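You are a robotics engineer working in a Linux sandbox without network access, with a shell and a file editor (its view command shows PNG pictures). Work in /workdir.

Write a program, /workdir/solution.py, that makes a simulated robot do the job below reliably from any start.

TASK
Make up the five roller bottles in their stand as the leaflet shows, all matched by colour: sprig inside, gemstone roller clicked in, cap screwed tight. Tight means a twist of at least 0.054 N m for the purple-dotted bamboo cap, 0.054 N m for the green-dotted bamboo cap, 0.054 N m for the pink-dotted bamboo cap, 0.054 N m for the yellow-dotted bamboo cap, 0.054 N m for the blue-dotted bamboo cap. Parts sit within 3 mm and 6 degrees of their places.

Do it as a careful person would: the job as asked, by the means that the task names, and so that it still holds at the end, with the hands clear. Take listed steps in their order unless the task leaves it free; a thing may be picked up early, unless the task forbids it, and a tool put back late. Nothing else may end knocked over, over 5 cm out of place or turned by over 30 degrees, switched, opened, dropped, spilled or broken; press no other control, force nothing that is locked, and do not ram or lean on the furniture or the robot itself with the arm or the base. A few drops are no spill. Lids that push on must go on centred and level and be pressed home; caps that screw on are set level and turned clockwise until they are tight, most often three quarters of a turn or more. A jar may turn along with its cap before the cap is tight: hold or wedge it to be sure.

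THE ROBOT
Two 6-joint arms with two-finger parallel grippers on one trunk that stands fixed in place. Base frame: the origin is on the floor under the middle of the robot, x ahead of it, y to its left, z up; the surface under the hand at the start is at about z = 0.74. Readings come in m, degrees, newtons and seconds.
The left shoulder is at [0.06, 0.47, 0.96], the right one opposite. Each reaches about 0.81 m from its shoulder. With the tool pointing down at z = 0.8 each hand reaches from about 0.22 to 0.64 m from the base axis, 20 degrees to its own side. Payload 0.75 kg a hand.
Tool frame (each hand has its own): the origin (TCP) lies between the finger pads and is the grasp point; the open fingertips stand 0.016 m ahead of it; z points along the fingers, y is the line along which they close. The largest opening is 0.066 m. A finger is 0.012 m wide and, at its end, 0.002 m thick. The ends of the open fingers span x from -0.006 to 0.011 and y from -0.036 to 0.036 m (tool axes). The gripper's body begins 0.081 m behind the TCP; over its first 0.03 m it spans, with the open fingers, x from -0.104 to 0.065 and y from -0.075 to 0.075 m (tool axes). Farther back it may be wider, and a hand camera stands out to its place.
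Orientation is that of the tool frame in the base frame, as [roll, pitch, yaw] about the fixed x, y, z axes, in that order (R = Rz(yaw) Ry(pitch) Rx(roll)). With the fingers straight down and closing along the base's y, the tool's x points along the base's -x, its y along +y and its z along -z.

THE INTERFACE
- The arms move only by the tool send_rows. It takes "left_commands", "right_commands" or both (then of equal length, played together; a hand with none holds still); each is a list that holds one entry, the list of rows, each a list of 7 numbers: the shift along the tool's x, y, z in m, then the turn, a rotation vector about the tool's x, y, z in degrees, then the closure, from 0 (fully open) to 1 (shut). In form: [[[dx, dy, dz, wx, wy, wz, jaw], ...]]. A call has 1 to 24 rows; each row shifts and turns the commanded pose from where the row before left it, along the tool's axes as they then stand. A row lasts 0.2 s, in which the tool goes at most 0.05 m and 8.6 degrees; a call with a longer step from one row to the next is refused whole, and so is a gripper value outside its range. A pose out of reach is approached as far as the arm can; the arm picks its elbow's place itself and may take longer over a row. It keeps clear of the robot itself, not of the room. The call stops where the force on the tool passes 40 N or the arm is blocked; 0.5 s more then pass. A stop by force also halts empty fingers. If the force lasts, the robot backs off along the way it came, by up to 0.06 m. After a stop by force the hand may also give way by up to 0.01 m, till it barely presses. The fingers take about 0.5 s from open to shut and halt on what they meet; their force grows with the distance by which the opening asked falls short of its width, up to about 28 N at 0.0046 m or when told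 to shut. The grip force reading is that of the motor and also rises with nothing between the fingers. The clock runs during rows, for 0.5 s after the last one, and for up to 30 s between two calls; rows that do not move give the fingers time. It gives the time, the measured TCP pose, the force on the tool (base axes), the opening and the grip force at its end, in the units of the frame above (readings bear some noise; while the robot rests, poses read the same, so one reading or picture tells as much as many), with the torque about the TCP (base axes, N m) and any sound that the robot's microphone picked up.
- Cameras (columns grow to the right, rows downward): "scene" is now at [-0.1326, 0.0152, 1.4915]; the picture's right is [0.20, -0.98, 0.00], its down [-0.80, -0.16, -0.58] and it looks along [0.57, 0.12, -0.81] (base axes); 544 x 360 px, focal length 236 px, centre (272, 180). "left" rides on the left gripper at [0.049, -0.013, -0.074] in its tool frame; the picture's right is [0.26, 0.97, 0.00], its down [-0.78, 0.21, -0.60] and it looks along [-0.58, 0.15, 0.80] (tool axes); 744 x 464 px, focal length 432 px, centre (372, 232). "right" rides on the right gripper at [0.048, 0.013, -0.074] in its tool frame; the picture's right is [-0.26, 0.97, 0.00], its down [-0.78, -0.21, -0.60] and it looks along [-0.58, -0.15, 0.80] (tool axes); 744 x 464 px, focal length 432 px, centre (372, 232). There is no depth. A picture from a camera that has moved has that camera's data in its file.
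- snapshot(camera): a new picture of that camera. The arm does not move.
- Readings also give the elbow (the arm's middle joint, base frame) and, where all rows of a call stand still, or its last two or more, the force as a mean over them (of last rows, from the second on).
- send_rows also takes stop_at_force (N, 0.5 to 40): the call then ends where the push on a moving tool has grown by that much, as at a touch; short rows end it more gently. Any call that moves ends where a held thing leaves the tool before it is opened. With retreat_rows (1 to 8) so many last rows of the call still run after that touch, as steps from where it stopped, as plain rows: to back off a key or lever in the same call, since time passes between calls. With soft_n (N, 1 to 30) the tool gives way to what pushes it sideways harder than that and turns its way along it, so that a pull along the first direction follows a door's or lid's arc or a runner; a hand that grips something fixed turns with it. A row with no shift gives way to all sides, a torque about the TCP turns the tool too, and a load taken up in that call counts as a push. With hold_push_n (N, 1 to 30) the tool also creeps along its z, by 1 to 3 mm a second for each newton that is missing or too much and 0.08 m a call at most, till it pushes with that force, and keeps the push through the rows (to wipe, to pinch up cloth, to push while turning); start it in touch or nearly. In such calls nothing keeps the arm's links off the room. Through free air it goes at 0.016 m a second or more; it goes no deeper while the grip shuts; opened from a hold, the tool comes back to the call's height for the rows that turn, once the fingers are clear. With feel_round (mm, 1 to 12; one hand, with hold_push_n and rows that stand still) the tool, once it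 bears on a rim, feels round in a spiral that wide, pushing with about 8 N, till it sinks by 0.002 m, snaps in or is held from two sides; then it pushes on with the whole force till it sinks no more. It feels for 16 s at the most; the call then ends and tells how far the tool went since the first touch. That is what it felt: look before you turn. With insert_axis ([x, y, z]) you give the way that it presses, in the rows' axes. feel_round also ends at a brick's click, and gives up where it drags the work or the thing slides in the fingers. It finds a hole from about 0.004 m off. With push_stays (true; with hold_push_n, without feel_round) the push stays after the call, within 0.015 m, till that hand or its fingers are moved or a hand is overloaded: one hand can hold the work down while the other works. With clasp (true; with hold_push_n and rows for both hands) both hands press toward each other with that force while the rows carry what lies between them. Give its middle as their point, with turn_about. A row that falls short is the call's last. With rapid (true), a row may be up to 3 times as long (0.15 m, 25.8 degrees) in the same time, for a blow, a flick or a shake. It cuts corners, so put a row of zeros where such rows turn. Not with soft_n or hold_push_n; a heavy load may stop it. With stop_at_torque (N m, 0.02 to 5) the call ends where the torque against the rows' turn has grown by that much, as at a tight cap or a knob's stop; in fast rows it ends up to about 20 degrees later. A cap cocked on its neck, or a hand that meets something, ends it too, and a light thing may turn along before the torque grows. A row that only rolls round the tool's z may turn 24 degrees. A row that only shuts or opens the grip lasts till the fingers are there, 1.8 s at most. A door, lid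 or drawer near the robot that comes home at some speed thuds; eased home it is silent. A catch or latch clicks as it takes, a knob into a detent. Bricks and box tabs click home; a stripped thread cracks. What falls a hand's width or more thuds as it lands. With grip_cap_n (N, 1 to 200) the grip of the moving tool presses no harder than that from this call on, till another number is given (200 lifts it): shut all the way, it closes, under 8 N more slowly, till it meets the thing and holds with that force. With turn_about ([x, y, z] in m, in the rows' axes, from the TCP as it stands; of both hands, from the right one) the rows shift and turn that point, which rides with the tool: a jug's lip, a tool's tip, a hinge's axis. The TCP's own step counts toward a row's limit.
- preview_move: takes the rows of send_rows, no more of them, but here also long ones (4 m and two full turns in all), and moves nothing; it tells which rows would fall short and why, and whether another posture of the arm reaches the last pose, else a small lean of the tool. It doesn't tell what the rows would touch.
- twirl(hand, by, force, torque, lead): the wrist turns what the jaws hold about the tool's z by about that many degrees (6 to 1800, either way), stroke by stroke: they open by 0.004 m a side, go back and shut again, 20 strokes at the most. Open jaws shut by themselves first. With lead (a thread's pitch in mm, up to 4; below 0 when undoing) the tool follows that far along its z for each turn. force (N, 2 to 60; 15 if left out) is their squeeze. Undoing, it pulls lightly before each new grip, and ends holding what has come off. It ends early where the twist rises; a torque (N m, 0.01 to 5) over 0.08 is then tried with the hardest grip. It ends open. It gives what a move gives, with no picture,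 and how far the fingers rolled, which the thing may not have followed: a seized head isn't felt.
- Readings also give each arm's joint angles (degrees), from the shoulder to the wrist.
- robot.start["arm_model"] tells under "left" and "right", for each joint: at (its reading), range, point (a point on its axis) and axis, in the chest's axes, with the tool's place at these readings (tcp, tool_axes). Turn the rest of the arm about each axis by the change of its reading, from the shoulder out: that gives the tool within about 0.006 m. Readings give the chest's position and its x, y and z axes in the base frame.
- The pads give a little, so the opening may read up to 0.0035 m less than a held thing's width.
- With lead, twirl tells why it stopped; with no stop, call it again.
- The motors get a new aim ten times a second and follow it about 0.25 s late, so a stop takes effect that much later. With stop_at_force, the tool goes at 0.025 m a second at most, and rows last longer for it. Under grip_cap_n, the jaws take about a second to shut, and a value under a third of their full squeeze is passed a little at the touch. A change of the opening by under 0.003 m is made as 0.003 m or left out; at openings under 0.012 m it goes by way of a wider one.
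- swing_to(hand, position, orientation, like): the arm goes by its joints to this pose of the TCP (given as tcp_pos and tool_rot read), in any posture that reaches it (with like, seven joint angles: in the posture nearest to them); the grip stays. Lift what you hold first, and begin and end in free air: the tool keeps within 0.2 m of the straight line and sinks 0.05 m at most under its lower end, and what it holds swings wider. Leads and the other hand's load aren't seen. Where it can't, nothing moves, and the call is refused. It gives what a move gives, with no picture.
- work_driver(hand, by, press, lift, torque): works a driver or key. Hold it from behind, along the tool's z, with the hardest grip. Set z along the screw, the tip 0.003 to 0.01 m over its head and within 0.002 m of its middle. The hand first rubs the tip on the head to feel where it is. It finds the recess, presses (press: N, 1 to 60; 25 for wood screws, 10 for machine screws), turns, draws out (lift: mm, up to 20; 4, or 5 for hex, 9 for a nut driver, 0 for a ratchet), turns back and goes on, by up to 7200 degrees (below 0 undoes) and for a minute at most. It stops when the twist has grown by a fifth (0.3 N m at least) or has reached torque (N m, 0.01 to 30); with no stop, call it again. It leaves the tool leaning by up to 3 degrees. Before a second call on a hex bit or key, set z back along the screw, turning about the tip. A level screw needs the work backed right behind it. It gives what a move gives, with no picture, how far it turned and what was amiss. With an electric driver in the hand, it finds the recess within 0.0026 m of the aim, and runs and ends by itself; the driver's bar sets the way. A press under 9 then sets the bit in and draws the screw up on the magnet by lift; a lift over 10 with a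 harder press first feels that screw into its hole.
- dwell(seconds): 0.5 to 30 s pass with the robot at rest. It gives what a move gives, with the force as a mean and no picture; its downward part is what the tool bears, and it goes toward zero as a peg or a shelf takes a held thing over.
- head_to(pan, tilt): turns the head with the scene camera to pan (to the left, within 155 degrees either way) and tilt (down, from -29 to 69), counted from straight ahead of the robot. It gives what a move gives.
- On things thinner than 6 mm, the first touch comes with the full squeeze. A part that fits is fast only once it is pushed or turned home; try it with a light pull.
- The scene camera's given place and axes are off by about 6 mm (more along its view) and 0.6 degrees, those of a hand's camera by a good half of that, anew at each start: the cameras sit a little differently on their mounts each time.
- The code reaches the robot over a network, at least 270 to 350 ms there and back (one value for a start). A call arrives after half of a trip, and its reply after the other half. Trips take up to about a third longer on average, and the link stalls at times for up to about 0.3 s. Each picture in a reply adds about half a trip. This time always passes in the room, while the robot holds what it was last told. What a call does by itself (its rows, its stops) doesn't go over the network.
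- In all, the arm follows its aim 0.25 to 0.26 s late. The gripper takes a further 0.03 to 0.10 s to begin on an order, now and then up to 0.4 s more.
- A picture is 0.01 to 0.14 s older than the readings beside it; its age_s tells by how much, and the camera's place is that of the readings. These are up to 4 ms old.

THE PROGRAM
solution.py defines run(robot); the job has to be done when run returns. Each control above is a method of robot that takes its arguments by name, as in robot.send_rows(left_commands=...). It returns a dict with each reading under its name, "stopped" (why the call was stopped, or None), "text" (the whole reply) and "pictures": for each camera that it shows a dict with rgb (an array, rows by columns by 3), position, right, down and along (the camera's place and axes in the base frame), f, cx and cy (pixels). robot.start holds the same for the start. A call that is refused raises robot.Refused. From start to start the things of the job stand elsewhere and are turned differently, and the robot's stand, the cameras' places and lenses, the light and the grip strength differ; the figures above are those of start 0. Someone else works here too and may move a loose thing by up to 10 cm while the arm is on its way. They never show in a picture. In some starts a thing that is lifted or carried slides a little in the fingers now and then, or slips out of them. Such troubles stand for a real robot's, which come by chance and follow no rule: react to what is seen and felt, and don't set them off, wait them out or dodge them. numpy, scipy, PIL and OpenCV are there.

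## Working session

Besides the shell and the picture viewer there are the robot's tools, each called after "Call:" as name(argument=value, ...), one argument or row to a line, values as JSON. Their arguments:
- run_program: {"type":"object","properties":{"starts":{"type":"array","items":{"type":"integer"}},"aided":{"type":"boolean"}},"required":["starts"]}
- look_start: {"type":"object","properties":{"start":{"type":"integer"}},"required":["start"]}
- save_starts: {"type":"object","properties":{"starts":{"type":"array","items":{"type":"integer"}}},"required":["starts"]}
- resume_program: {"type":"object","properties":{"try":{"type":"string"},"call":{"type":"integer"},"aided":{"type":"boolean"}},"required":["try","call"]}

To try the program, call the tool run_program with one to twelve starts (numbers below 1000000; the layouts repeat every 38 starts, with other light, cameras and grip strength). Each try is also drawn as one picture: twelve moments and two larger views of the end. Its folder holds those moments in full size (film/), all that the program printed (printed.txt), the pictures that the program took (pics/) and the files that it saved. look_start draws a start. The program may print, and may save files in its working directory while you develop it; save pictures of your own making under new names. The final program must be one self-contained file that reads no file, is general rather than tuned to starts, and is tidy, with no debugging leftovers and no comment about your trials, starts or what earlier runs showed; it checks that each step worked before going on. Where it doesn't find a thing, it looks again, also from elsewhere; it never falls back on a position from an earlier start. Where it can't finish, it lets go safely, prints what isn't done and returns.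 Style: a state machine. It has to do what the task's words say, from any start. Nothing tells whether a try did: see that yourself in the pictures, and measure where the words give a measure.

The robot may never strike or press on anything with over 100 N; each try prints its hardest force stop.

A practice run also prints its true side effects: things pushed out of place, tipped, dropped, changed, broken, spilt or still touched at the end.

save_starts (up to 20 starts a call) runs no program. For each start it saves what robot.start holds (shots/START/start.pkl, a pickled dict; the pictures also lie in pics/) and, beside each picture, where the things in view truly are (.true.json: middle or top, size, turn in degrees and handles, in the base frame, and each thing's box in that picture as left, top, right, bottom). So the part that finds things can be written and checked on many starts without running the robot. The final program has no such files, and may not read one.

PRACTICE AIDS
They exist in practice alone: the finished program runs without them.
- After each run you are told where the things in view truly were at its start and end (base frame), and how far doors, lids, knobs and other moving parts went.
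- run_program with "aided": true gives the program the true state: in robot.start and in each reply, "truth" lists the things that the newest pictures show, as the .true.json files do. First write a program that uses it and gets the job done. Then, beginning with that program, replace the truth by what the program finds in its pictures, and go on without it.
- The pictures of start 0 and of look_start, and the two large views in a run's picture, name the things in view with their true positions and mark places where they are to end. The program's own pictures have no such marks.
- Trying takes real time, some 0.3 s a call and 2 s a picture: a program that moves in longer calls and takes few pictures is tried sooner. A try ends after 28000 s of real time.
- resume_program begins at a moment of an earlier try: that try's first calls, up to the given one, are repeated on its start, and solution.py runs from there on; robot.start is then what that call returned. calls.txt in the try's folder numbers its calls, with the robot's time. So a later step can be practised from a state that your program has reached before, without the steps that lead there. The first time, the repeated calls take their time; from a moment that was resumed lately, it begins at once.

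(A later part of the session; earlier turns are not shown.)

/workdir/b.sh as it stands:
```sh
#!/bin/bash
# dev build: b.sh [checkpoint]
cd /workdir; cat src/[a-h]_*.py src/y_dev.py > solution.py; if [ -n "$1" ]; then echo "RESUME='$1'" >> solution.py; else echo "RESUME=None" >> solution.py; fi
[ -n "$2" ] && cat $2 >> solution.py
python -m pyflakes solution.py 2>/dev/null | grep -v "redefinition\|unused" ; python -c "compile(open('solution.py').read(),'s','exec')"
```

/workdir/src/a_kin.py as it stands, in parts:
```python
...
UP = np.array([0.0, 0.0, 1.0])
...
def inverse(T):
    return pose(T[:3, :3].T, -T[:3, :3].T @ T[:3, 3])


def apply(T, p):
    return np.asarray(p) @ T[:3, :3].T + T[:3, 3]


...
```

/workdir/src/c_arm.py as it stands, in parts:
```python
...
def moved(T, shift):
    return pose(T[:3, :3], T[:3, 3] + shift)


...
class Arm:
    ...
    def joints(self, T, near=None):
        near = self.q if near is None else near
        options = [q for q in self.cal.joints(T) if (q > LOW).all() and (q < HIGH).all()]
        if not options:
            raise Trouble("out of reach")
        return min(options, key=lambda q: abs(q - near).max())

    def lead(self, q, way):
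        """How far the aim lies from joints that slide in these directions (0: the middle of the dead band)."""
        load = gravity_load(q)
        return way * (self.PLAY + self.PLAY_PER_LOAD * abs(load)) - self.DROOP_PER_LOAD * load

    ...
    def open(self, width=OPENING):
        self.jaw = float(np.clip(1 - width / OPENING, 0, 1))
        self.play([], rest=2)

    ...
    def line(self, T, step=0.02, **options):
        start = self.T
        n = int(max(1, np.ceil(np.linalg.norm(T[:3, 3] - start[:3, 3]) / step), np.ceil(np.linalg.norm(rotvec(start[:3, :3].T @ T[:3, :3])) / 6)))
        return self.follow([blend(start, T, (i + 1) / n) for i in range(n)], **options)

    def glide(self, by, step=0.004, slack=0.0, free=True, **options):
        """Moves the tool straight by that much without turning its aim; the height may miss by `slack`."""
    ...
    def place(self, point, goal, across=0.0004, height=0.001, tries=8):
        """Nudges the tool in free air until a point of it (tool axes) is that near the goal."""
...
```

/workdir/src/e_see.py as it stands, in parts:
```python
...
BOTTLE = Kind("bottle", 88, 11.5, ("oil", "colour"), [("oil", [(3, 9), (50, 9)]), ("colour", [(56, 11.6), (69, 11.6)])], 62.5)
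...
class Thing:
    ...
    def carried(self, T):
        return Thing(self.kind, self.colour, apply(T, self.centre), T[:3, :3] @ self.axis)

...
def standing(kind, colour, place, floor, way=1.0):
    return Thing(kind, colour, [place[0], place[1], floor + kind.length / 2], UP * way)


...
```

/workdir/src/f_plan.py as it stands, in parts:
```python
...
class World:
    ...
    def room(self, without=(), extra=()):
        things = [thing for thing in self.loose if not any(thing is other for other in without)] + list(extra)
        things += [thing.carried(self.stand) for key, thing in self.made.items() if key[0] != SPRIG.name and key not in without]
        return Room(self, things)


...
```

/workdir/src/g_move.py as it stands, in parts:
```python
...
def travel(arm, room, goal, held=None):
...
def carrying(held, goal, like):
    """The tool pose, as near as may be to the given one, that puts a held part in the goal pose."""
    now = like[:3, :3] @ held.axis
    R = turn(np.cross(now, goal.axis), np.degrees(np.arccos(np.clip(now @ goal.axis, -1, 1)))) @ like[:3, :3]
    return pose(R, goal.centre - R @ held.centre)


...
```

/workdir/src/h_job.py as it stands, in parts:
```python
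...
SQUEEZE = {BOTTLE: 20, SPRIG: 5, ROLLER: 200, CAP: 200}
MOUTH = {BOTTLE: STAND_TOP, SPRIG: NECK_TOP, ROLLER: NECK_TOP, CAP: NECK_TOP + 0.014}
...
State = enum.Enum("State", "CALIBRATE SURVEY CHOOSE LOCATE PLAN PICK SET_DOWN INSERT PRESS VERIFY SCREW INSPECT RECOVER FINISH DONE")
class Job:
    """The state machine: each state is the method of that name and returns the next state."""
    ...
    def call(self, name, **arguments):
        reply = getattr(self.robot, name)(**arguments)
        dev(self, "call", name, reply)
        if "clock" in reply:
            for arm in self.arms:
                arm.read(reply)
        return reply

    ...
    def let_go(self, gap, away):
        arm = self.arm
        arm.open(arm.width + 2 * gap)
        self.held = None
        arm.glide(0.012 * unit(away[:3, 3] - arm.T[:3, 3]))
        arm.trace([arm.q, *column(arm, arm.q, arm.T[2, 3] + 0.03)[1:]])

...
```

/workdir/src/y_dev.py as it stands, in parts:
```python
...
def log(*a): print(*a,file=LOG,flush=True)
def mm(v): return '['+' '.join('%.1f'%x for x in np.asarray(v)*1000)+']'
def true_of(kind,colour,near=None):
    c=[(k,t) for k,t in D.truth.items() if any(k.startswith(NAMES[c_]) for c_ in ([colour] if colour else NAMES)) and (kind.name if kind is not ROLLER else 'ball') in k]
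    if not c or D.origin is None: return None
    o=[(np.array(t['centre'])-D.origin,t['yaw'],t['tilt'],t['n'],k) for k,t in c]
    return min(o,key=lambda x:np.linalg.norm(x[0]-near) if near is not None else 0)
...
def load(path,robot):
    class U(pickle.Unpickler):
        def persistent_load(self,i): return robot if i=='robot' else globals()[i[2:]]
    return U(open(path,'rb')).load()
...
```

```bash
cd /workdir; for f in x2 x3 x4 x5 x6 x7 x8; do echo "## $f"; cat src/$f.py | cut -c1-220; done; ls runs/01[0-9]_start1/*.pkl runs/02*_start1/*.pkl | grep -v ck_
```

```text
## x2
import time, pickle
def rd(r,side):
    return pose(Rotation.from_euler('xyz',r[side+'_tool_rot'],degrees=True).as_matrix(),r[side+'_tcp_pos'])
def rows_to(A,B,jaw,step=0.04,ang=8):
    d=np.linalg.norm(B[:3,3]-A[:3,3]); w=rotvec(A[:3,:3].T@B[:3,:3])
    n=int(max(1,np.ceil(d/step),np.ceil(np.linalg.norm(w)/ang)))
    rows=[];cur=A
    for i in range(1,n+1):
        nx=pose(A[:3,:3]@from_rotvec(w*i/n),A[:3,3]+(B[:3,3]-A[:3,3])*i/n)
        D=inverse(cur)@nx
        rows.append([float(x) for x in list(D[:3,3])+list(rotvec(D[:3,:3]))+[jaw]]);cur=nx
    return rows
def run(robot):
    r=robot.start
    cmd={s:rd(r,s) for s in ('left','right')}
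    log=[]
    def go(side,T,jaw=0,name=''):
        rows=rows_to(cmd[side],T,jaw); cmd[side]=T
        while rows:
            r=robot.send_rows(**{side+'_commands':[rows[:24]]}); rows=rows[24:]
            if r['stopped']: print(r['stopped'])
        return r
    def snap(side):
        s=robot.snapshot(camera=side); s['cmd']=dict(cmd); s['side']=side; log.append(s); return s
    def park(side):
        go(side,pose(tool_axes(30*MIRROR[side],0),[0.28,-0.36*MIRROR[side],1.05]))
    park('left');park('right')
    robot.head_to(pan=0,tilt=50); s=snap('scene')
    o=None
    for t in s['truth']+r['truth']:
        if 'sprig' in t['name']:
            k={'goldenrod':0,'lavender':1,'heather':2,'cornflower':3,'rosemary':4}[t['name'].split()[0]]
            o=(round(t['centre'][0]+0.115,3),round(t['centre'][1]+0.036*k-0.28,3))
        if 'stand' in t['name']: o=t['centre'][:2]
    print(o)
    rng=np.random.default_rng(int(r['left_tcp_pos'][0]*1e4))
    for side in ('right','left'):
        m=MIRROR[side]
        n=0
        while n<30:
            p=np.array([o[0]+rng.uniform(-0.2,0.0),o[1]-m*rng.uniform(-0.08,0.28),rng.uniform(0.89,0.98)])
            az=np.degrees(np.arctan2(*(p-SHOULDER[side])[1::-1]))
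            lean=rng.uniform(-25,30)
            T=pose(tool_axes(az+rng.uniform(-50,50),lean,0)@rot_z(rng.uniform(-60,60) if n>5 else 0),p)
            if n>=20: T=pose(tool_axes(az+rng.uniform(-30,30),rng.uniform(10,50),rng.choice([-1,1])*rng.uniform(90,150)),p+[0.05,0,0.02])
            q=joints_for(side,T)
            if not q or np.any(q[0]<LOW+10) or np.any(q[0]>HIGH-10) or q[0][2]<30 or q[0][4]<15: continue
            look=T[:3,:3]@[-0.58,0,0.8]
            if look[2]>-0.55: continue
            hit=T[:3,3]+look*(0.75-T[2,3])/look[2]
            if abs(hit[0]-o[0]+0.04)>0.11 or abs(hit[1]-o[1])>0.27: continue
            q0=joints_for(side,cmd[side])[0]
            N=int(np.abs(q[0]-q0).max()/30)+1
            rows=[]
            for k in range(1,N+1):
                X=forward(side,q0+(q[0]-q0)*k/N); X[2,3]=max(X[2,3],0.89)
                rows+=rows_to(cmd[side],X,0);cmd[side]=X
            rows+=[[0,0,0,0,0,0,0]]*2
            while rows:
                r=robot.send_rows(**{side+'_commands':[rows[:24]]}); rows=rows[24:]
                if r['stopped']: print(r['stopped'])
            s=snap(side); s['reading']=r; n+=1
            M=rd(r,side);T=cmd[side]
            print(side,q[0].round(0),'err',((M[:3,3]-T[:3,3])*1000).round(1),(joints_for(side,M)[0]-q[0]).round(2))
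        q0=joints_for(side,cmd[side])[0];q1=joints_for(side,pose(tool_axes(30*m,0),[0.28,-0.36*m,1.05]))[0]
        for k in range(1,5): go(side,forward(side,q0+(q1-q0)*k/4))
    pickle.dump((o,log),open('log.pkl','wb'))
## x3
import time, pickle
def rd(r,side):
    return pose(Rotation.from_euler('xyz',r[side+'_tool_rot'],degrees=True).as_matrix(),r[side+'_tcp_pos'])
def rows_to(A,B,jaw,step=0.04,ang=8):
    d=np.linalg.norm(B[:3,3]-A[:3,3]); w=rotvec(A[:3,:3].T@B[:3,:3])
    n=int(max(1,np.ceil(d/step),np.ceil(np.linalg.norm(w)/ang)))
    rows=[];cur=A
    for i in range(1,n+1):
        nx=pose(A[:3,:3]@from_rotvec(w*i/n),A[:3,3]+(B[:3,3]-A[:3,3])*i/n)
        D=inverse(cur)@nx
        rows.append([float(x) for x in list(D[:3,3])+list(rotvec(D[:3,:3]))+[jaw]]);cur=nx
    return rows

def run(robot):
    np.set_printoptions(precision=2,suppress=True,linewidth=170,floatmode='fixed')
    out=open('log.txt','w')
    r=robot.start
    cmd={s:rd(r,s) for s in ('left','right')}
    def show(r,tag,s='right'):
        print(tag,r['clock'],(rd(r,s)[:3,3]-cmd[s][:3,3])*1000,rotvec(rd(r,s)[:3,:3]@cmd[s][:3,:3].T),r[s+'_ft_force'],r['stopped'],file=out,flush=True)
    def go(T,tag='',s='right',step=0.04,jaw=0,**k):
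        rows=rows_to(cmd[s],T,jaw,step); cmd[s]=T
        r=robot.send_rows(**{s+'_commands':[rows]},**k); show(r,tag,s); return r
    def swing(T,tag='swing',s='right'):
        r=robot.swing_to(hand=s,position=list(T[:3,3]),orientation=list(Rotation.from_matrix(T[:3,:3]).as_euler('xyz',degrees=True)));cmd[s]=T;show(r,tag,s);return r
    R=tool_axes(40,35)
    A=pose(R,[0.36,-0.03,0.88]);B=pose(R,[0.36,-0.03,0.84])
    r=swing(A);print(r['text'][-300:],file=out)
    for i in range(5): go(B,'B');go(A,'A')
    for i in range(4): go(B,'B slow',step=0.004);go(A,'A')
    for i in range(3): swing(B,'B sw');swing(A,'A sw')
    go(B,'B');swing(B,'B same');swing(B,'B same')
    for i in range(10): go(pose(R,[0.36,-0.03,0.84-0.001*(i+1)]),'down 1mm')
    for i in range(4): go(cmd['right'],'still')
    for i in range(4): go(pose(R,cmd['right'][:3,3]+[0,0,0.00005*(-1)**i]),'tiny')
    go(cmd['right'],'shut',jaw=1)
    r=go(pose(R,[0.36,-0.03,0.74]),'touch',step=0.01,jaw=1,stop_at_force=4);print(r['text'],file=out)
    T=rd(r,'right');cmd['right']=T
    go(T,'still',jaw=1)
    print(robot.preview_move(right_commands=[[[0,0,-0.03,0,0,0,1]]])['text'],file=out)
    go(pose(T[:3,:3],T[:3,3]+[0,0,0.03]),'up',jaw=1);go(pose(T[:3,:3],T[:3,3]+[0,0,0.06]),'up',jaw=1);go(pose(T[:3,:3],T[:3,3]+[0,0,0.02]),'down',jaw=1)
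    T=cmd['right']
    r=robot.send_rows(right_commands=[[[0,0,0,0,0,0,1]]*20],hold_push_n=20,insert_axis=list(R.T@[0,0,-1]));show(r,'push20');print(r['text'],file=out)
    for i in range(2): go(T,'still',jaw=1)
    go(pose(T[:3,:3],T[:3,3]+[0,0,0.04]),'up',jaw=1);go(pose(T[:3,:3],T[:3,3]+[0,0,0.08]),'up',jaw=1)
    swing(A)
## x4
def run(robot):
    rig=Rig(robot);rig.survey();L,R=rig.arms['left'],rig.arms['right']
    try:
        # photograph the right gripper with the left camera
        c=np.array([-0.08,-0.03,0.13])
        def shot(cam):
            p=cam.look(False);o=R if cam is L else L;p.other=o.T;p.other_w=o.width;rig.pics.append(p);log(rig.n,'shot')
        rig.go(R,R.joints(pose(tool_axes(45,30,0),c)))
        for roll,jaw in((45,0),(-45,0),(135,0),(-135,1),(45,1)):
            rig.go(R,R.joints(pose(tool_axes(45,30,roll),c)));R.send([R.aim],jaw=jaw,rest=3)
            for d in (0.2,0.33):
                rig.go(L,L.joints(rig.view(L,apply(R.T,[0,0,-0.05]),-70,60,d),np.array([0,0,90,0,60,0])));shot(L)
        rig.go(L,rig.park_q('left'))
        # placing test and pressing test
        T=pose(tool_axes(40,35),[-0.05,-0.03,0.06]);rig.go(R,R.joints(moved(T,[0,0,0.05])));R.send([R.aim],jaw=1,rest=3)
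        rng=np.random.default_rng(0)
        for i in range(8):
            X=moved(T,rng.normal(size=3)*0.003);n=rig.n
            R.line(X);log('line',R.miss(X)*1000)
            for k in range(6):
                ok=R.place(X,tries=1);log('   ',R.miss(X)*1000,R.q-R.joints(X))
                if ok: break
        log(R.trim)
        X=moved(T,[0,0,-0.04]);R.line(X,0.01);R.place(X);q0=R.q;a0=R.aim
        J=jacobian('right',q0);dq=np.degrees(np.linalg.solve(J,[0,0,-1,0,0,0]))
        for d in list(range(1,9))+[12,16,20,25,30,35,40,30,20,10,0]:
            r=R.send([a0+dq*d/1000],rest=4);log(rig.n,d,R.T[:3,3]*1000,R.force,'gap',R.aim-R.q,'tau',J.T@np.r_[R.force,R.torque])
            if r['stopped']: break
        R.line(T)
        # push the stand
        X=pose(tool_axes(0,35),[-0.015,-0.06,0.03]);R.line(moved(X,[0,0,0.03]));R.line(X);R.place(X)
        a0=R.aim;dq=np.degrees(np.linalg.solve(jacobian('right',R.q),[1,0,0,0,0,0]))
        for d in (5,10,14,18,22,26,0):
            R.send([a0+dq*d/1000],rest=4);log(rig.n,d,R.T[:3,3]*1000,R.force)
        R.line(moved(X,[-0.02,0,0.1]));R.send([R.aim],jaw=0);R.look();log(rig.truth.get('roller bottle stand'))
    finally: rig.save()
## x5
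def run(robot):
    rig=begin(robot);L,R=rig.arms['left'],rig.arms['right'];D=[]
    rng=np.random.default_rng(1)
    def rec(tag):
        r=rig.last;D.append(dict(tag=tag,q=R.q.copy(),aim=R.aim.copy(),F=R.force.copy(),F1=np.array(r['right_ft_force']),M=R.torque.copy(),t=r['clock'],raw=np.array(r['right_joint angles'])))
    try:
        for name,q0 in (('far',np.array([45,38,62,5,50,0.])),('mid',np.array([40,10,95,20,70,30.]))):
            log(name,R.cal.tool(q0)[:3,3])
            rig.go(R,q0);rec(name+' swing');a0=R.aim.copy()
            for k in range(3): R.send([],rest=4);rec(name+' rest')
            log(rig.last['text'])
            rig.call('dwell',seconds=4);rec(name+' dwell')
            log(rig.last['text'])
            amp=np.array([0.6,1.2,1.0,0.8,0.8,0.8])
            for u in list(np.arange(0,1,0.125))+list(np.arange(1,-1,-0.125))+list(np.arange(-1,0.51,0.125)):
                R.send([a0+amp*u*np.array([1,-1,1,1,1,1])],rest=3);rec(name+' sweep')
            rig.go(R,q0+[3,-3,3,3,3,3]);rig.go(R,q0);rec(name+' swing')
            for k in range(12):
                R.send([R.aim+rng.normal(size=6)*[1.5,1,1,2,2,2]*(1 if k%2==0 else 0)+(a0-R.aim)*(k%2)],rest=3);rec(name+' step')
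    finally: pickle.dump(D,open('D.pkl','wb'))
## x6
def run(robot):
    rig=begin(robot,'010_start1/ck_58.pkl');L,R=rig.arms['left'],rig.arms['right'];D=[]
    def rec(tag):
        r=rig.last;D.append(dict(tag=tag,q=R.q.copy(),aim=R.aim.copy(),F=R.force.copy(),M=R.torque.copy(),t=r['clock']))
    def step(tag,shift,w=(0,0,0),n=1,**k):
        A=forward('right',R.aim);B=pose(from_rotvec(w)@A[:3,:3],A[:3,3]+np.array(shift)/1000)
        R.aim=min(joints_for('right',B),key=lambda q:abs(q-R.aim).max())
        row=[*(A[:3,:3].T@np.array(shift)/1000/n),*(A[:3,:3].T@np.array(w,float)/n),0]
        rig.call('send_rows',right_commands=[[[float(v) for v in row]]*n+[[0.]*7]*2],**k);rec(tag)
    try:
        q0=np.array([45,38,62,5,50,0.]);rig.go(R,q0);rec('swing')
        for k in range(6): step('tiny',[0,0,-0.01])
        for k in range(8): step('z1',[0,0,-1])
        for k in range(4): step('z4',[0,0,-4])
        for k in range(4): step('z4slow',[0,0,-4],n=8)
        for k in range(4): step('z4stop',[0,0,-4],stop_at_force=20)
        for k in range(8): step('x.5',[0.5,0.5,0])
        for k in range(8): step('x-.5',[-0.5,-0.5,0])
        for k in range(8): step('y.5',[0.5,-0.5,0])
        for k in range(8): step('y-.5',[-0.5,0.5,0])
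        for k in range(5): step('r.01',[0,0,0],[0.01,0,0])
        for k in range(8): step('r.1',[0,0,0],[0.1,0,0])
        for k in range(4): step('r1',[0,0,0],[1,0,0])
    finally: pickle.dump(D,open('D.pkl','wb'))
## x7
def run(robot):
    rig=begin(robot,'010_start1/ck_58.pkl');L,R=rig.arms['left'],rig.arms['right'];D=[]
    def rec(tag): D.append(dict(tag=tag,q=R.q.copy(),aim=R.aim.copy(),F=R.force.copy(),M=R.torque.copy(),T=R.T))
    Z=np.zeros(3);rng=np.random.default_rng(0)
    try:
        T=pose(tool_axes(45,20),[0.045,0,0.1]);rig.go(R,R.joints(moved(T,[0,0,0.05])));R.line(T);R.grip(1,3)
        for i in range(8):
            g=T[:3,3]+rng.normal(size=3)*[.003,.003,0];R.glide(g+[0,0,0.02]-R.T[:3,3]);R.glide(g-R.T[:3,3]);o=f'{(g-R.T[:3,3])*1000}'
            for k in range(8):
                if R.place(Z,g,tries=1): break
                o+=f' {(g-R.T[:3,3])*1000}'
            p=R.T[:3,3];R.glide([0,0,-0.004],step=0.002);log(o,' down',(R.T[:3,3]-p)*1000)
        T=pose(tool_axes(50,0),[-0.04,-0.04,0.07]);R.line(moved(T,[0,0,.05]));R.line(T);R.glide([0,0,-0.045]);R.place(Z,np.array([-0.04,-0.04,0.021]));log(R.q)
        for k in range(8): R.shift([[0,0,-0.002]],rest=3);rec('down');log(R.T[:3,3]*1000,R.force)
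        a0=R.aim.copy();rig.pics.append(R.look(False))
        for j,amp in ((4,2.5),(3,4),(0,1.5),(2,1.2)):
            for u in (0.5,1,0.5,0,-0.5,-1,-0.5,0):
                R.send([a0+np.eye(6)[j]*amp*u],rest=3);rec('j%d'%(j+1))
                if j==4 and abs(u)==1: rig.pics.append(R.look(False))
        R.line(T);R.grip(0,3)
    finally: pickle.dump(D,open('D.pkl','wb'));rig.save()
## x8
def run(robot):
    rig=begin(robot,'010_start1/ck_58.pkl');L,R=rig.arms['left'],rig.arms['right']
    q0=np.array([45,38,62,0,50,0.]);rig.go(R,q0)
    def sweep(name,rows,n,js):
        v=[]
        for i in range(n):
            b=R.q.copy();rig.call('send_rows',right_commands=[[[float(x) for x in row] for row in rows]]);v.append(R.q-b)
        for j in js: log(name,'j%d'%(j+1),' '.join('%d'%round(x[j]*100) for x in v))
    W=lambda a,n:[[0,0,0,0,0,a,0],[0,0,0,0,0,-a,0]]*n
    rig.call('send_rows',right_commands=[[[0,0.005,0,0,0,2,0]]])
    sweep('y .3mm wig1.4x2',[[0,0.0003,0,0,0,0,0]]+W(1.4,2),14,[0,3,5])
    sweep('y 1mm wig1.4x2',[[0,0.001,0,0,0,0,0]]+W(1.4,2),10,[0,3,5])
    sweep('y 1mm wig3x1',[[0,0.001,0,0,0,0,0]]+W(3,1),10,[0,3,5])
    sweep('z 1mm wig1.4x2',[[0,0,0.001,0,0,0,0]]+W(1.4,2),20,[1,2,4])
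    sweep('z 1mm',[[0,0,0.001,0,0,0,0]]+W(0,2),12,[1,2,4])
    sweep('wy .1 wig',[[0,0,0,0,0.1,0,0]]+W(1.4,2),16,[1,2,4])
runs/010_start1/D.pkl
runs/011_start1/D.pkl
runs/012_start1/D.pkl
runs/012_start1/state.pkl
runs/015_start1/state.pkl
runs/016_start1/state.pkl
runs/017_start1/state.pkl
runs/018_start1/D.pkl
runs/019_start1/state.pkl
runs/020_start1/state.pkl
runs/021_start1/state.pkl
runs/022_start1/state.pkl
runs/023_start1/state.pkl
runs/024_start1/survey.pkl
runs/025_start1/state.pkl
runs/026_start1/D.pkl
runs/027_start1/meta.pkl
```

```bash
cd /workdir; python -c "
import pickle,numpy as np
np.set_printoptions(precision=2,suppress=True,linewidth=200,floatmode='fixed')
D=pickle.load(open('runs/010_start1/D.pkl','rb'))
for d in D[:55]: print(d['tag'][4:],'%.1f'%d['t'],d['aim']-D[0]['aim'],d['q']-D[0]['aim'],d['F'])
D=pickle.load(open('runs/011_start1/D.pkl','rb'))
for a,d in zip(D,D[1:]): print(d['tag'],((d['aim']-a['aim'])*100).round().astype(int),((d['q']-a['q'])*100).round().astype(int),((d['aim']-d['q'])*100).round().astype(int))
" | cut -c1-150
```

```text
swing 73.1 [0.00 0.00 0.00 0.00 0.00 0.00] [ 0.03  0.37  0.84 -0.26  0.50  0.19] [-3.80 -3.30 -0.50]
rest 74.7 [0.00 0.00 0.00 0.00 0.00 0.00] [ 0.03  0.40  0.78 -0.22  0.43  0.17] [-2.72 -2.61 -0.09]
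rest 76.3 [0.00 0.00 0.00 0.00 0.00 0.00] [ 0.03  0.44  0.71 -0.23  0.43  0.17] [-2.37 -2.57 -0.08]
rest 77.9 [0.00 0.00 0.00 0.00 0.00 0.00] [ 0.02  0.45  0.69 -0.23  0.42  0.21] [-2.59 -2.56  0.09]
dwell 82.7 [0.00 0.00 0.00 0.00 0.00 0.00] [ 0.03  0.54  0.51 -0.23  0.43  0.21] [-2.68 -2.74 -0.19]
sweep 84.3 [0.00 0.00 0.00 0.00 0.00 0.00] [ 0.04  0.56  0.48 -0.23  0.41  0.22] [-2.34 -2.59 -0.06]
sweep 85.9 [ 0.08 -0.15  0.12  0.10  0.10  0.10] [ 0.04  0.59  0.44 -0.23  0.44  0.22] [-0.60 -0.79 -0.03]
sweep 87.5 [ 0.15 -0.30  0.25  0.20  0.20  0.20] [ 0.05  0.61  0.34 -0.15  0.66  0.26] [-2.74 -2.79 -0.37]
sweep 89.1 [ 0.23 -0.45  0.38  0.30  0.30  0.30] [ 0.16  0.63  0.29 -0.17  0.66  0.41] [-0.28 -0.40  0.25]
sweep 90.7 [ 0.30 -0.60  0.50  0.40  0.40  0.40] [0.16 0.65 0.69 0.43 0.53 0.39] [1.57 2.12 0.52]
sweep 92.3 [ 0.38 -0.75  0.62  0.50  0.50  0.50] [0.16 0.65 0.70 0.43 0.53 0.39] [1.43 1.65 0.09]
sweep 93.9 [ 0.45 -0.90  0.75  0.60  0.60  0.60] [0.21 0.65 0.96 0.45 0.39 0.36] [2.51 2.38 0.55]
sweep 95.5 [ 0.52 -1.05  0.88  0.70  0.70  0.70] [0.24 0.60 1.08 0.94 0.73 0.37] [ 1.09  1.05 -0.29]
sweep 97.1 [ 0.60 -1.20  1.00  0.80  0.80  0.80] [0.34 0.58 1.07 0.96 0.83 0.51] [ 1.29  1.17 -0.55]
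sweep 98.7 [ 0.52 -1.05  0.88  0.70  0.70  0.70] [0.36 0.57 1.07 0.95 0.83 0.52] [ 0.21  0.62 -0.52]
sweep 100.3 [ 0.45 -0.90  0.75  0.60  0.60  0.60] [0.38 0.58 1.16 0.46 0.50 0.67] [ 1.79  1.56 -0.10]
sweep 101.9 [ 0.38 -0.75  0.62  0.50  0.50  0.50] [0.39 0.58 1.09 0.43 0.70 0.70] [-1.03 -1.24 -0.74]
sweep 103.5 [ 0.30 -0.60  0.50  0.40  0.40  0.40] [0.36 0.56 0.96 0.46 0.71 0.68] [-2.05 -1.57 -0.88]
sweep 105.1 [ 0.23 -0.45  0.38  0.30  0.30  0.30] [0.39 0.52 0.52 0.16 0.85 0.69] [-2.47 -2.65 -0.31]
sweep 106.7 [ 0.15 -0.30  0.25  0.20  0.20  0.20] [ 0.36  0.56  0.47 -0.08  0.52  0.70] [0.50 0.38 0.56]
sweep 108.3 [ 0.08 -0.15  0.12  0.10  0.10  0.10] [ 0.20  0.58  0.49 -0.04  0.53  0.38] [-1.43 -1.32 -0.05]
sweep 109.9 [0.00 0.00 0.00 0.00 0.00 0.00] [ 0.14  0.58  0.37 -0.04  0.50  0.16] [-2.25 -2.07  0.29]
sweep 111.5 [-0.08  0.15 -0.12 -0.10 -0.10 -0.10] [ 0.02  0.66  0.37  0.02  0.51 -0.01] [-2.72 -2.37  0.25]
sweep 113.1 [-0.15  0.30 -0.25 -0.20 -0.20 -0.20] [-0.03  0.67  0.36 -0.07 -0.04 -0.13] [-1.31 -1.02  0.49]
sweep 114.7 [-0.23  0.45 -0.38 -0.30 -0.30 -0.30] [-0.05  0.91  0.30 -0.05 -0.07 -0.14] [-3.20 -3.06 -0.42]
sweep 116.3 [-0.30  0.60 -0.50 -0.40 -0.40 -0.40] [-0.25  1.07  0.03 -0.06 -0.03 -0.32] [-2.73 -2.50  0.08]
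sweep 117.9 [-0.38  0.75 -0.62 -0.50 -0.50 -0.50] [-0.25  1.28 -0.22 -0.63 -0.01 -0.40] [-3.16 -3.04 -0.21]
sweep 119.5 [-0.45  0.90 -0.75 -0.60 -0.60 -0.60] [-0.25  1.33 -0.29 -0.63  0.01 -0.40] [-2.82 -2.76  0.28]
sweep 121.1 [-0.52  1.05 -0.88 -0.70 -0.70 -0.70] [-0.29  1.39 -0.29 -0.64 -0.17 -0.43] [-2.09 -2.20  0.80]
sweep 122.7 [-0.60  1.20 -1.00 -0.80 -0.80 -0.80] [-0.51  1.57 -0.17 -0.67 -0.89 -0.78] [-0.66 -0.71  0.44]
sweep 124.3 [-0.52  1.05 -0.88 -0.70 -0.70 -0.70] [-0.50  1.58 -0.14 -0.79 -0.89 -0.73] [0.78 0.71 0.60]
sweep 125.9 [-0.45  0.90 -0.75 -0.60 -0.60 -0.60] [-0.53  1.59 -0.01 -0.48 -0.87 -0.80] [1.20 0.80 0.19]
sweep 127.5 [-0.38  0.75 -0.62 -0.50 -0.50 -0.50] [-0.52  1.59  0.03 -0.48 -0.86 -0.80] [1.09 1.51 0.76]
sweep 129.1 [-0.30  0.60 -0.50 -0.40 -0.40 -0.40] [-0.50  1.61  0.01 -0.34 -0.48 -0.78] [ 0.47  0.25 -0.20]
sweep 130.7 [-0.23  0.45 -0.38 -0.30 -0.30 -0.30] [-0.45  1.59  0.05 -0.34 -0.48 -0.61] [1.76 1.90 0.08]
sweep 132.3 [-0.15  0.30 -0.25 -0.20 -0.20 -0.20] [-0.40  1.59  0.67 -0.18 -0.31 -0.63] [ 1.62  1.21 -0.36]
sweep 133.9 [-0.08  0.15 -0.12 -0.10 -0.10 -0.10] [-0.35  1.55  0.68 -0.19 -0.30 -0.46] [ 0.72  0.98 -0.71]
sweep 135.5 [0.00 0.00 0.00 0.00 0.00 0.00] [-0.30  1.50  0.58 -0.15  0.31 -0.32] [-0.04 -0.51 -0.91]
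sweep 137.1 [ 0.08 -0.15  0.12  0.10  0.10  0.10] [-0.10  1.50  0.52 -0.16  0.34 -0.09] [ 2.02  2.18 -0.11]
sweep 138.7 [ 0.15 -0.30  0.25  0.20  0.20  0.20] [-0.05  1.44  0.60  0.26  0.32  0.07] [ 2.25  2.00 -0.75]
sweep 140.3 [ 0.23 -0.45  0.38  0.30  0.30  0.30] [0.10 1.43 0.68 0.15 0.33 0.23] [ 3.51  3.47 -0.35]
sweep 141.9 [ 0.30 -0.60  0.50  0.40  0.40  0.40] [0.30 1.39 0.73 0.02 0.42 0.51] [ 2.86  2.64 -0.93]
swing 144.1 [-0.28  0.07  0.09 -0.47 -0.16 -0.34] [-0.62  0.60  0.76  0.13  0.47 -0.44] [-2.00 -2.90  0.50]
step 145.7 [ 0.24  0.89  0.42 -3.08  1.65  0.55] [ 0.16  1.19  0.82 -2.66  1.37  0.17] [-0.39 -0.49  0.90]
step 147.3 [0.00 0.00 0.00 0.00 0.00 0.00] [ 0.13  1.24  0.19 -0.29  0.81  0.17] [-1.78 -1.73 -0.76]
step 148.9 [-1.10 -0.16 -0.48  1.20  0.08 -0.58] [-0.98  1.21 -0.16  0.89  0.50 -0.30] [-1.10 -1.30 -0.67]
step 150.5 [0.00 0.00 0.00 0.00 0.00 0.00] [0.05 1.21 0.06 0.14 0.31 0.10] [1.35 1.61 0.20]
step 152.3 [-4.07 -1.89 -0.17 -0.84  0.43  0.43] [-4.06  0.44  0.33 -0.85  0.57  0.58] [ 2.44  1.85 -1.19]
step 154.1 [0.00 0.00 0.00 0.00 0.00 0.00] [ 0.12  0.64  0.21 -0.14  0.44  0.18] [-1.60 -1.41 -0.02]
step 155.7 [-0.77 -1.65  0.17  0.22 -2.45 -1.37] [-0.58  0.59  0.25 -0.06 -1.66 -1.12] [ 1.01  1.03 -0.95]
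step 157.3 [0.00 0.00 0.00 0.00 0.00 0.00] [-0.01  0.64  0.43  0.07 -0.43 -0.32] [0.78 0.70 0.63]
step 158.9 [ 0.89  0.89  0.32 -1.64  1.46 -1.00] [ 0.71  1.28  0.67 -1.23  1.13 -1.23] [-0.04 -0.19  0.81]
step 160.5 [0.00 0.00 0.00 0.00 0.00 0.00] [ 0.19  1.24  0.81 -0.24 -0.16 -0.19] [1.82 1.83 0.31]
step 162.1 [ 0.08  0.27 -0.98 -2.21  0.40 -0.93] [ 0.14  1.21 -0.14 -1.86  0.41 -1.03] [-2.11 -2.21 -0.84]
step 163.7 [0.00 0.00 0.00 0.00 0.00 0.00] [ 0.17  1.25  0.31 -0.65  0.07  0.37] [ 0.87  1.25 -0.17]
tiny [0 0 0 0 0 0] [ -1  14 -24   0  -1   0] [  1 -43 -76  15 -34  11]
tiny [0 0 0 0 0 0] [ 1  3 -6  0 -1  0] [  0 -46 -70  15 -33  11]
tiny [0 0 0 0 0 0] [ 0  2 -2  0 -1  0] [  0 -48 -68  15 -32  11]
tiny [0 0 0 0 0 0] [ 0  2 -2  0 -1  0] [  0 -49 -66  15 -31  11]
tiny [0 0 0 0 0 0] [ 0  4 -8  0  4  0] [  0 -53 -58  15 -35  11]
tiny [0 0 0 0 0 0] [ 1  4 -6  0 -3  0] [  0 -58 -52  15 -31  11]
z1 [  0   4  13   1 -16  -2] [  0   2   1   3 -21   2] [  0 -56 -40  13 -27   7]
z1 [  0   4  13   1 -16  -2] [-1  1  2  5 -7 -2] [  1 -53 -29   8 -36   7]
z1 [  0   4  13   1 -16  -2] [  1  -2   9  -1 -11  -1] [  0 -47 -26  10 -42   6]
z1 [  0   4  12   1 -16  -2] [-1 13 -5  0 -8  0] [  2 -56  -9  11 -49   4]
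z1 [  0   4  12   1 -16  -2] [  2   8   2   0 -19   0] [  0 -60   2  13 -47   3]
z1 [  0   4  12   1 -16  -2] [-2 10  1  0  0 -1] [  2 -66  14  14 -64   1]
z1 [  0   4  12   1 -16  -2] [  2   1  16   0 -35   4] [  0 -62   9  15 -45  -4]
z1 [  0   4  12   1 -16  -2] [  0   2  31   0 -25  -1] [  0 -60  -9  16 -36  -5]
z4 [  0  17  47   5 -64  -8] [ -1   5  19   3 -43   1] [  2 -48  19  18 -56 -14]
z4 [  0  18  46   5 -63  -8] [  2  28  42   2 -70  -2] [  0 -58  23  21 -49 -20]
z4 [  0  19  44   6 -63  -8] [ -1   1  57  14 -58 -22] [  0 -41  10  12 -53  -6]
z4 [  0  20  43   6 -62  -8] [  2  13  62   0 -71  -6] [ -2 -34  -9  18 -44  -8]
z4slow [  0  21  41   6 -62  -8] [ -1  10  72  16 -86 -23] [ -1 -23 -39   8 -20   7]
z4slow [  0  22  40   6 -61  -8] [  0  18  35   1 -53   2] [  0 -20 -34  13 -27  -4]
z4slow [  0  22  38   6 -60  -9] [  0  12  63   0 -71  -3] [  0  -9 -59  18 -17 -10]
z4slow [  0  23  37   6 -60  -9] [  2  21  58   4 -61  -7] [ -3  -7 -80  20 -16 -11]
z4stop [  0  24  35   6 -59  -9] [  0  25  14   0 -57   2] [ -3  -8 -59  26 -18 -22]
z4stop [  0  25  34   6 -59  -9] [  2  20  17   1 -30   0] [ -6  -3 -42  32 -47 -31]
z4stop [  0  26  33   7 -58  -9] [  0  44   3   8 -52 -10] [ -6 -22 -12  30 -53 -30]
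z4stop [  0  26  31   7 -57  -9] [ -1  10  65  12 -80 -13] [ -4  -6 -46  25 -30 -26]
x.5 [  0  15 -28  -2  13   2] [ 1  1  8  0 -6  0] [ -5   9 -82  23 -11 -24]
x.5 [  0  15 -28  -2  13   2] [2 5 1 1 3 1] [  -7   20 -111   21   -1  -23]
x.5 [  0  16 -29  -2  13   2] [-2 18  5 -1 -3 -9] [  -5   17 -145   20   15  -12]
x.5 [  0  16 -29  -2  13   2] [  3  14 -13  -2   7   8] [  -9   19 -160   21   21  -17]
x.5 [  0  16 -29  -2  13   2] [ -3  35 -39   8   7  -9] [  -5   -1 -150   11   26   -6]
x.5 [  0  16 -29  -2  13   2] [  1  13 -18  -1   4   1] [  -6    2 -161   11   36   -5]
x.5 [  0  16 -29  -2  13   2] [  0  20 -39   0  18   1] [  -6   -2 -152   10   31   -4]
x.5 [  0  16 -29  -1  13   2] [ 1  2 -5  0  0  0] [  -7   11 -176    8   44   -2]
x-.5 [  0 -16  29   1 -13  -2] [ 0  3 -6  0  2  0] [  -7   -8 -141   10   28   -4]
x-.5 [  0 -16  29   2 -13  -2] [  0   3  -5   2   4 -10] [  -7  -27 -107    9   11    4]
x-.5 [  0 -16  29   2 -13  -2] [-1  1  1  0  0  0] [ -6 -43 -79  11  -2   2]
x-.5 [  0 -16  29   2 -13  -2] [1 1 1 0 0 0] [ -7 -60 -52  12 -15   0]
x-.5 [  0 -16  29   2 -13  -2] [  1  -2  33  -2 -15   6] [ -8 -73 -56  15 -13  -8]
x-.5 [  0 -16  29   2 -13  -2] [  1   3  25   1 -12   0] [ -9 -92 -52  16 -14 -10]
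x-.5 [  0 -15  28   2 -13  -2] [ 0 -4 25  0 -7  0] [  -8 -103  -48   17  -20  -12]
x-.5 [  0 -15  28   2 -13  -2] [  0   0  20   0 -10   0] [  -8 -119  -40   18  -22  -13]
y.5 [ -8   0   0   6   1 -11] [1 0 1 0 0 0] [ -16 -119  -41   24  -22  -24]
y.5 [ -8   0   0   6   1 -11] [ -1  -5  35   3 -12  -7] [ -23 -115  -76   27   -9  -29]
y.5 [ -8   0   0   6   1 -11] [ -1  -1   2  10  -2 -19] [ -30 -113  -78   23   -6  -21]
y.5 [ -8   0   0   6   1 -11] [ 0 -1  0  0  1  0] [ -37 -112  -78   29   -6  -32]
y.5 [ -8   0   0   6   1 -11] [-2 -3  3  6  1 -3] [ -43 -109  -80   29   -5  -40]
y.5 [ -8   0   0   6   1 -11] [-10  -1  -2  11   1 -18] [ -41 -107  -78   24   -5  -33]
y.5 [ -8   0   0   6   1 -11] [-14  -2   3  10   2 -20] [ -35 -105  -82   21   -6  -24]
y.5 [ -8   0   0   6   1 -11] [ -9  -1   2   8   1 -12] [ -34 -104  -83   19   -6  -24]
y-.5 [ 8  0  0 -6 -1 11] [ 0 -3  5  0 -9  0] [ -25 -102  -89   13    2  -12]
y-.5 [ 8  0  0 -6 -1 11] [ 0 -1  5  1  0  4] [ -18 -101  -94    6    0   -5]
y-.5 [ 8  0  0 -6 -1 11] [ 0 -1  0 -1  1 -4] [ -10 -100  -93    1   -1   10]
y-.5 [ 8  0  0 -6 -1 11] [ 0 -3  4 -1 -4 19] [ -3 -98 -97  -5   1   2]
y-.5 [ 8  0  0 -6 -1 11] [ 2 -2  2 -5 -1  3] [  3 -96 -99  -5   1  11]
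y-.5 [ 8  0  0 -6 -1 11] [ 4 -2  1 -3  0 12] [   7  -95 -100   -9    0   10]
y-.5 [ 8  0  0 -6 -1 11] [ 16  -2  -1 -10   1  16] [  -1  -93 -100   -5   -1    4]
y-.5 [ 8  0  0 -6 -1 11] [0 0 0 0 0 0] [   6  -93 -100  -11   -2   15]
r.01 [ 0  0  1  1 -1 -1] [ 5 -3  1 -9  1 11] [  1 -91 -99  -1  -5   4]
r.01 [ 0  0  1  1 -1 -1] [ 1  1 -3  0 -1  1] [  0 -92 -96   0  -5   3]
r.01 [ 0  0  1  1 -1 -1] [ 0 -2  0  0  1  0] [ -1 -90 -95   1  -8   2]
r.01 [ 0  0  1  1 -1 -1] [ 1  3 -3  0 -1  0] [ -2 -93 -91   2  -8   1]
r.01 [ 0  0  1  1 -1 -1] [  0   0  11   1 -10   0] [  -2  -93 -101    3    1    0]
r.1 [ -2  -4   9  13 -12  -9] [ 0 -2  4  0  0  0] [ -4 -94 -96  16 -11  -8]
r.1 [ -2  -4   9  13 -12  -9] [ 1 -2  1  0  1  0] [ -7 -96 -87  28 -25 -17]
r.1 [ -2  -4   9  13 -12  -9] [  2  -3  -1  31 -33  -9] [-11 -96 -77  10  -4 -17]
r.1 [ -2  -3   9  13 -12  -9] [-1 -1  4  6  1 -3] [-13 -98 -72  17 -18 -23]
r.1 [ -2  -3   9  13 -12  -9] [ 0 -1  4  0  0  0] [ -15 -100  -66   30  -31  -32]
r.1 [ -2  -3   9  13 -12  -9] [0 0 0 0 0 0] [ -17 -104  -57   43  -43  -41]
r.1 [ -2  -3   9  13 -12  -9] [  0  -2   3   0 -39   2] [ -20 -106  -50   56  -16  -52]
r.1 [ -2  -3   9  13 -12  -9] [ -1   3   6  37 -14 -20] [ -21 -112  -48   32  -15  -41]
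r1 [ -23  -33   92  134 -122  -95] [  -7   -4   90  123 -101 -101] [ -37 -142  -45   42  -36  -35]
r1 [ -23  -32   90  141 -120 -103] [ -28   -4   84  160 -137 -112] [ -32 -170  -39   23  -19  -26]
r1 [ -23  -30   88  149 -118 -112] [ -23   -1   81  146  -97 -126] [ -31 -198  -33   27  -40  -12]
r1 [ -22  -28   86  158 -115 -121] [ -29  -23   80  167 -105 -118] [ -25 -203  -27   18  -50  -15]
```

```bash
cd /workdir; cat > src/x17.py <<'EOF'
SQUEEZE[BOTTLE]=200
def _insert(self):
    arm, kind, colour = self.arm, self.thing.kind, self.thing.colour
    seat = self.world.seat(kind, colour)
    goal=standing(kind, colour, seat.centre, MOUTH[kind] + 0.008)
    travel(arm, self.world.room(), arm.joints(moved(carrying(self.held, goal, self.way.put.T), 0.012 * UP), self.way.put.q), self.held)
    T=carrying(self.held, goal, self.way.put.T)
    def tr(tag):
        self.call('snapshot',camera=arm.side);r=true_of(BOTTLE,colour);s=D.truth.get('roller bottle stand')
        log(D.n,tag,'foot',mm(apply(arm.T,self.held.foot)-seat.foot),arm.force,'| true',mm(r[0]-seat.centre),r[1],r[2],'' if r[3]==D.n else 'old','stand',mm(np.array(s['centre'])-D.origin),s['yaw']+90,'' if s['n']==D.n else 'old','w %.1f'%(arm.width*1000))
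    for off in [(2,0),(0,2),(-2,0),(0,-2),(2.5,2.5),(-2.5,-2.5),(0,0)]:
        arm.line(T,0.006)
        arm.place(self.held.foot,np.r_[seat.centre[:2]+np.array(off)/1000,MOUTH[kind]+0.003],0.0008,0.0015,4)
        tr('over %s'%(off,))
        t0=self.clock
        r=self.call('send_rows',**{arm.side+'_commands':[[[0.]*6+[1.0]]*3]},hold_push_n=6,feel_round=5,insert_axis=[float(v) for v in arm.T[:3,:3].T@-UP])
        log('  dt %.1f'%(r['clock']-t0))
        arm.aim=arm.q+arm.lead(arm.q,0)
        tr('felt')
        if off!=(0,0): arm.glide(UP*(MOUTH[kind]+0.006-apply(arm.T,self.held.foot)[2]))
    self.world.made[kind.name, colour] = seat.carried(inverse(self.world.stand))
    self.let_go(0.003, moved(arm.T, UP))
    return State.VERIFY if colour!='pink' else State.DONE
Job.insert=_insert
_call=Job.call
def _c(self,name,**k):
    r=_call(self,name,**k);self.clock=r.get('clock',0);return r
Job.call=_c
Job.recover=lambda self: State.DONE
EOF
./b.sh 027_start1/ck_65.pkl src/x17.py
```

```text
(no output)
```

Call:
resume_program(
  try="027_start1",
  call=65,
  aided=true,
)

```text
start 1: the program ran to its end; ended at 929 s after 310 calls; force stops 0; side effects: rb bottle2 is still touched; picture: runs/028_start1/film.png
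truly, at the start (base frame, m): lavender roller bottle middle [0.362, 0.292, 0.793], turned -107.0 degrees; lavender sprig middle [0.3, 0.229, 0.78], turned -90.0 degrees; rosemary roller bottle middle [0.484, 0.263, 0.793], turned -27.0 degrees; heather roller bottle middle [0.512, 0.149, 0.793], turned 118.0 degrees; heather sprig middle [0.3, 0.193, 0.78], turned -90.0 degrees; goldenrod roller bottle middle [0.354, 0.139, 0.793], turned -102.0 degrees; goldenrod sprig middle [0.3, 0.265, 0.78], turned -90.0 degrees; cornflower roller bottle middle [0.484, 0.219, 0.793], turned 97.0 degrees; amethyst roller ball middle [0.554, -0.202, 0.747], turned -60.0 degrees; purple-dotted bamboo cap middle [0.509, -0.189, 0.76], turned 44.0 degrees; jade roller ball middle [0.423, -0.32, 0.756], turned -34.0 degrees; green-dotted bamboo cap middle [0.443, -0.28, 0.761], turned -109.0 degrees; pink-dotted bamboo cap middle [0.339, -0.28, 0.761], turned -48.0 degrees; citrine roller ball middle [0.291, -0.389, 0.747], turned -141.0 degrees; yellow-dotted bamboo cap middle [0.434, -0.223, 0.761], turned 74.0 degrees; lapis roller ball middle [0.473, -0.33, 0.756], turned -50.0 degrees
truly, at the end (base frame, m): lavender roller bottle middle [0.362, 0.292, 0.793], turned -107.0 degrees; rosemary roller bottle middle [0.484, 0.263, 0.793], turned -27.0 degrees; heather roller bottle middle [0.388, -0.025, 0.822], turned 117.0 degrees; goldenrod roller bottle middle [0.343, -0.055, 0.777], turned 152.0 degrees; cornflower roller bottle middle [0.4, -0.101, 0.799], turned -17.0 degrees; amethyst roller ball middle [0.554, -0.202, 0.747], turned -60.0 degrees; purple-dotted bamboo cap middle [0.509, -0.189, 0.76], turned 44.0 degrees; green-dotted bamboo cap middle [0.443,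 -0.28, 0.761], turned -109.0 degrees; pink-dotted bamboo cap middle [0.339, -0.28, 0.761], turned -48.0 degrees; yellow-dotted bamboo cap middle [0.434, -0.223, 0.761], turned 74.0 degrees; blue-dotted bamboo cap middle [0.384, -0.163, 0.761], turned -171.0 degrees; roller bottle stand middle [0.399, -0.008, 0.763], turned -92.0 degrees; blue work board middle [0.375, -0.015, 0.753], turned -90.0 degrees; roller bottle leaflet middle [0.681, 0.046, 0.873], turned -88.0 degrees
```

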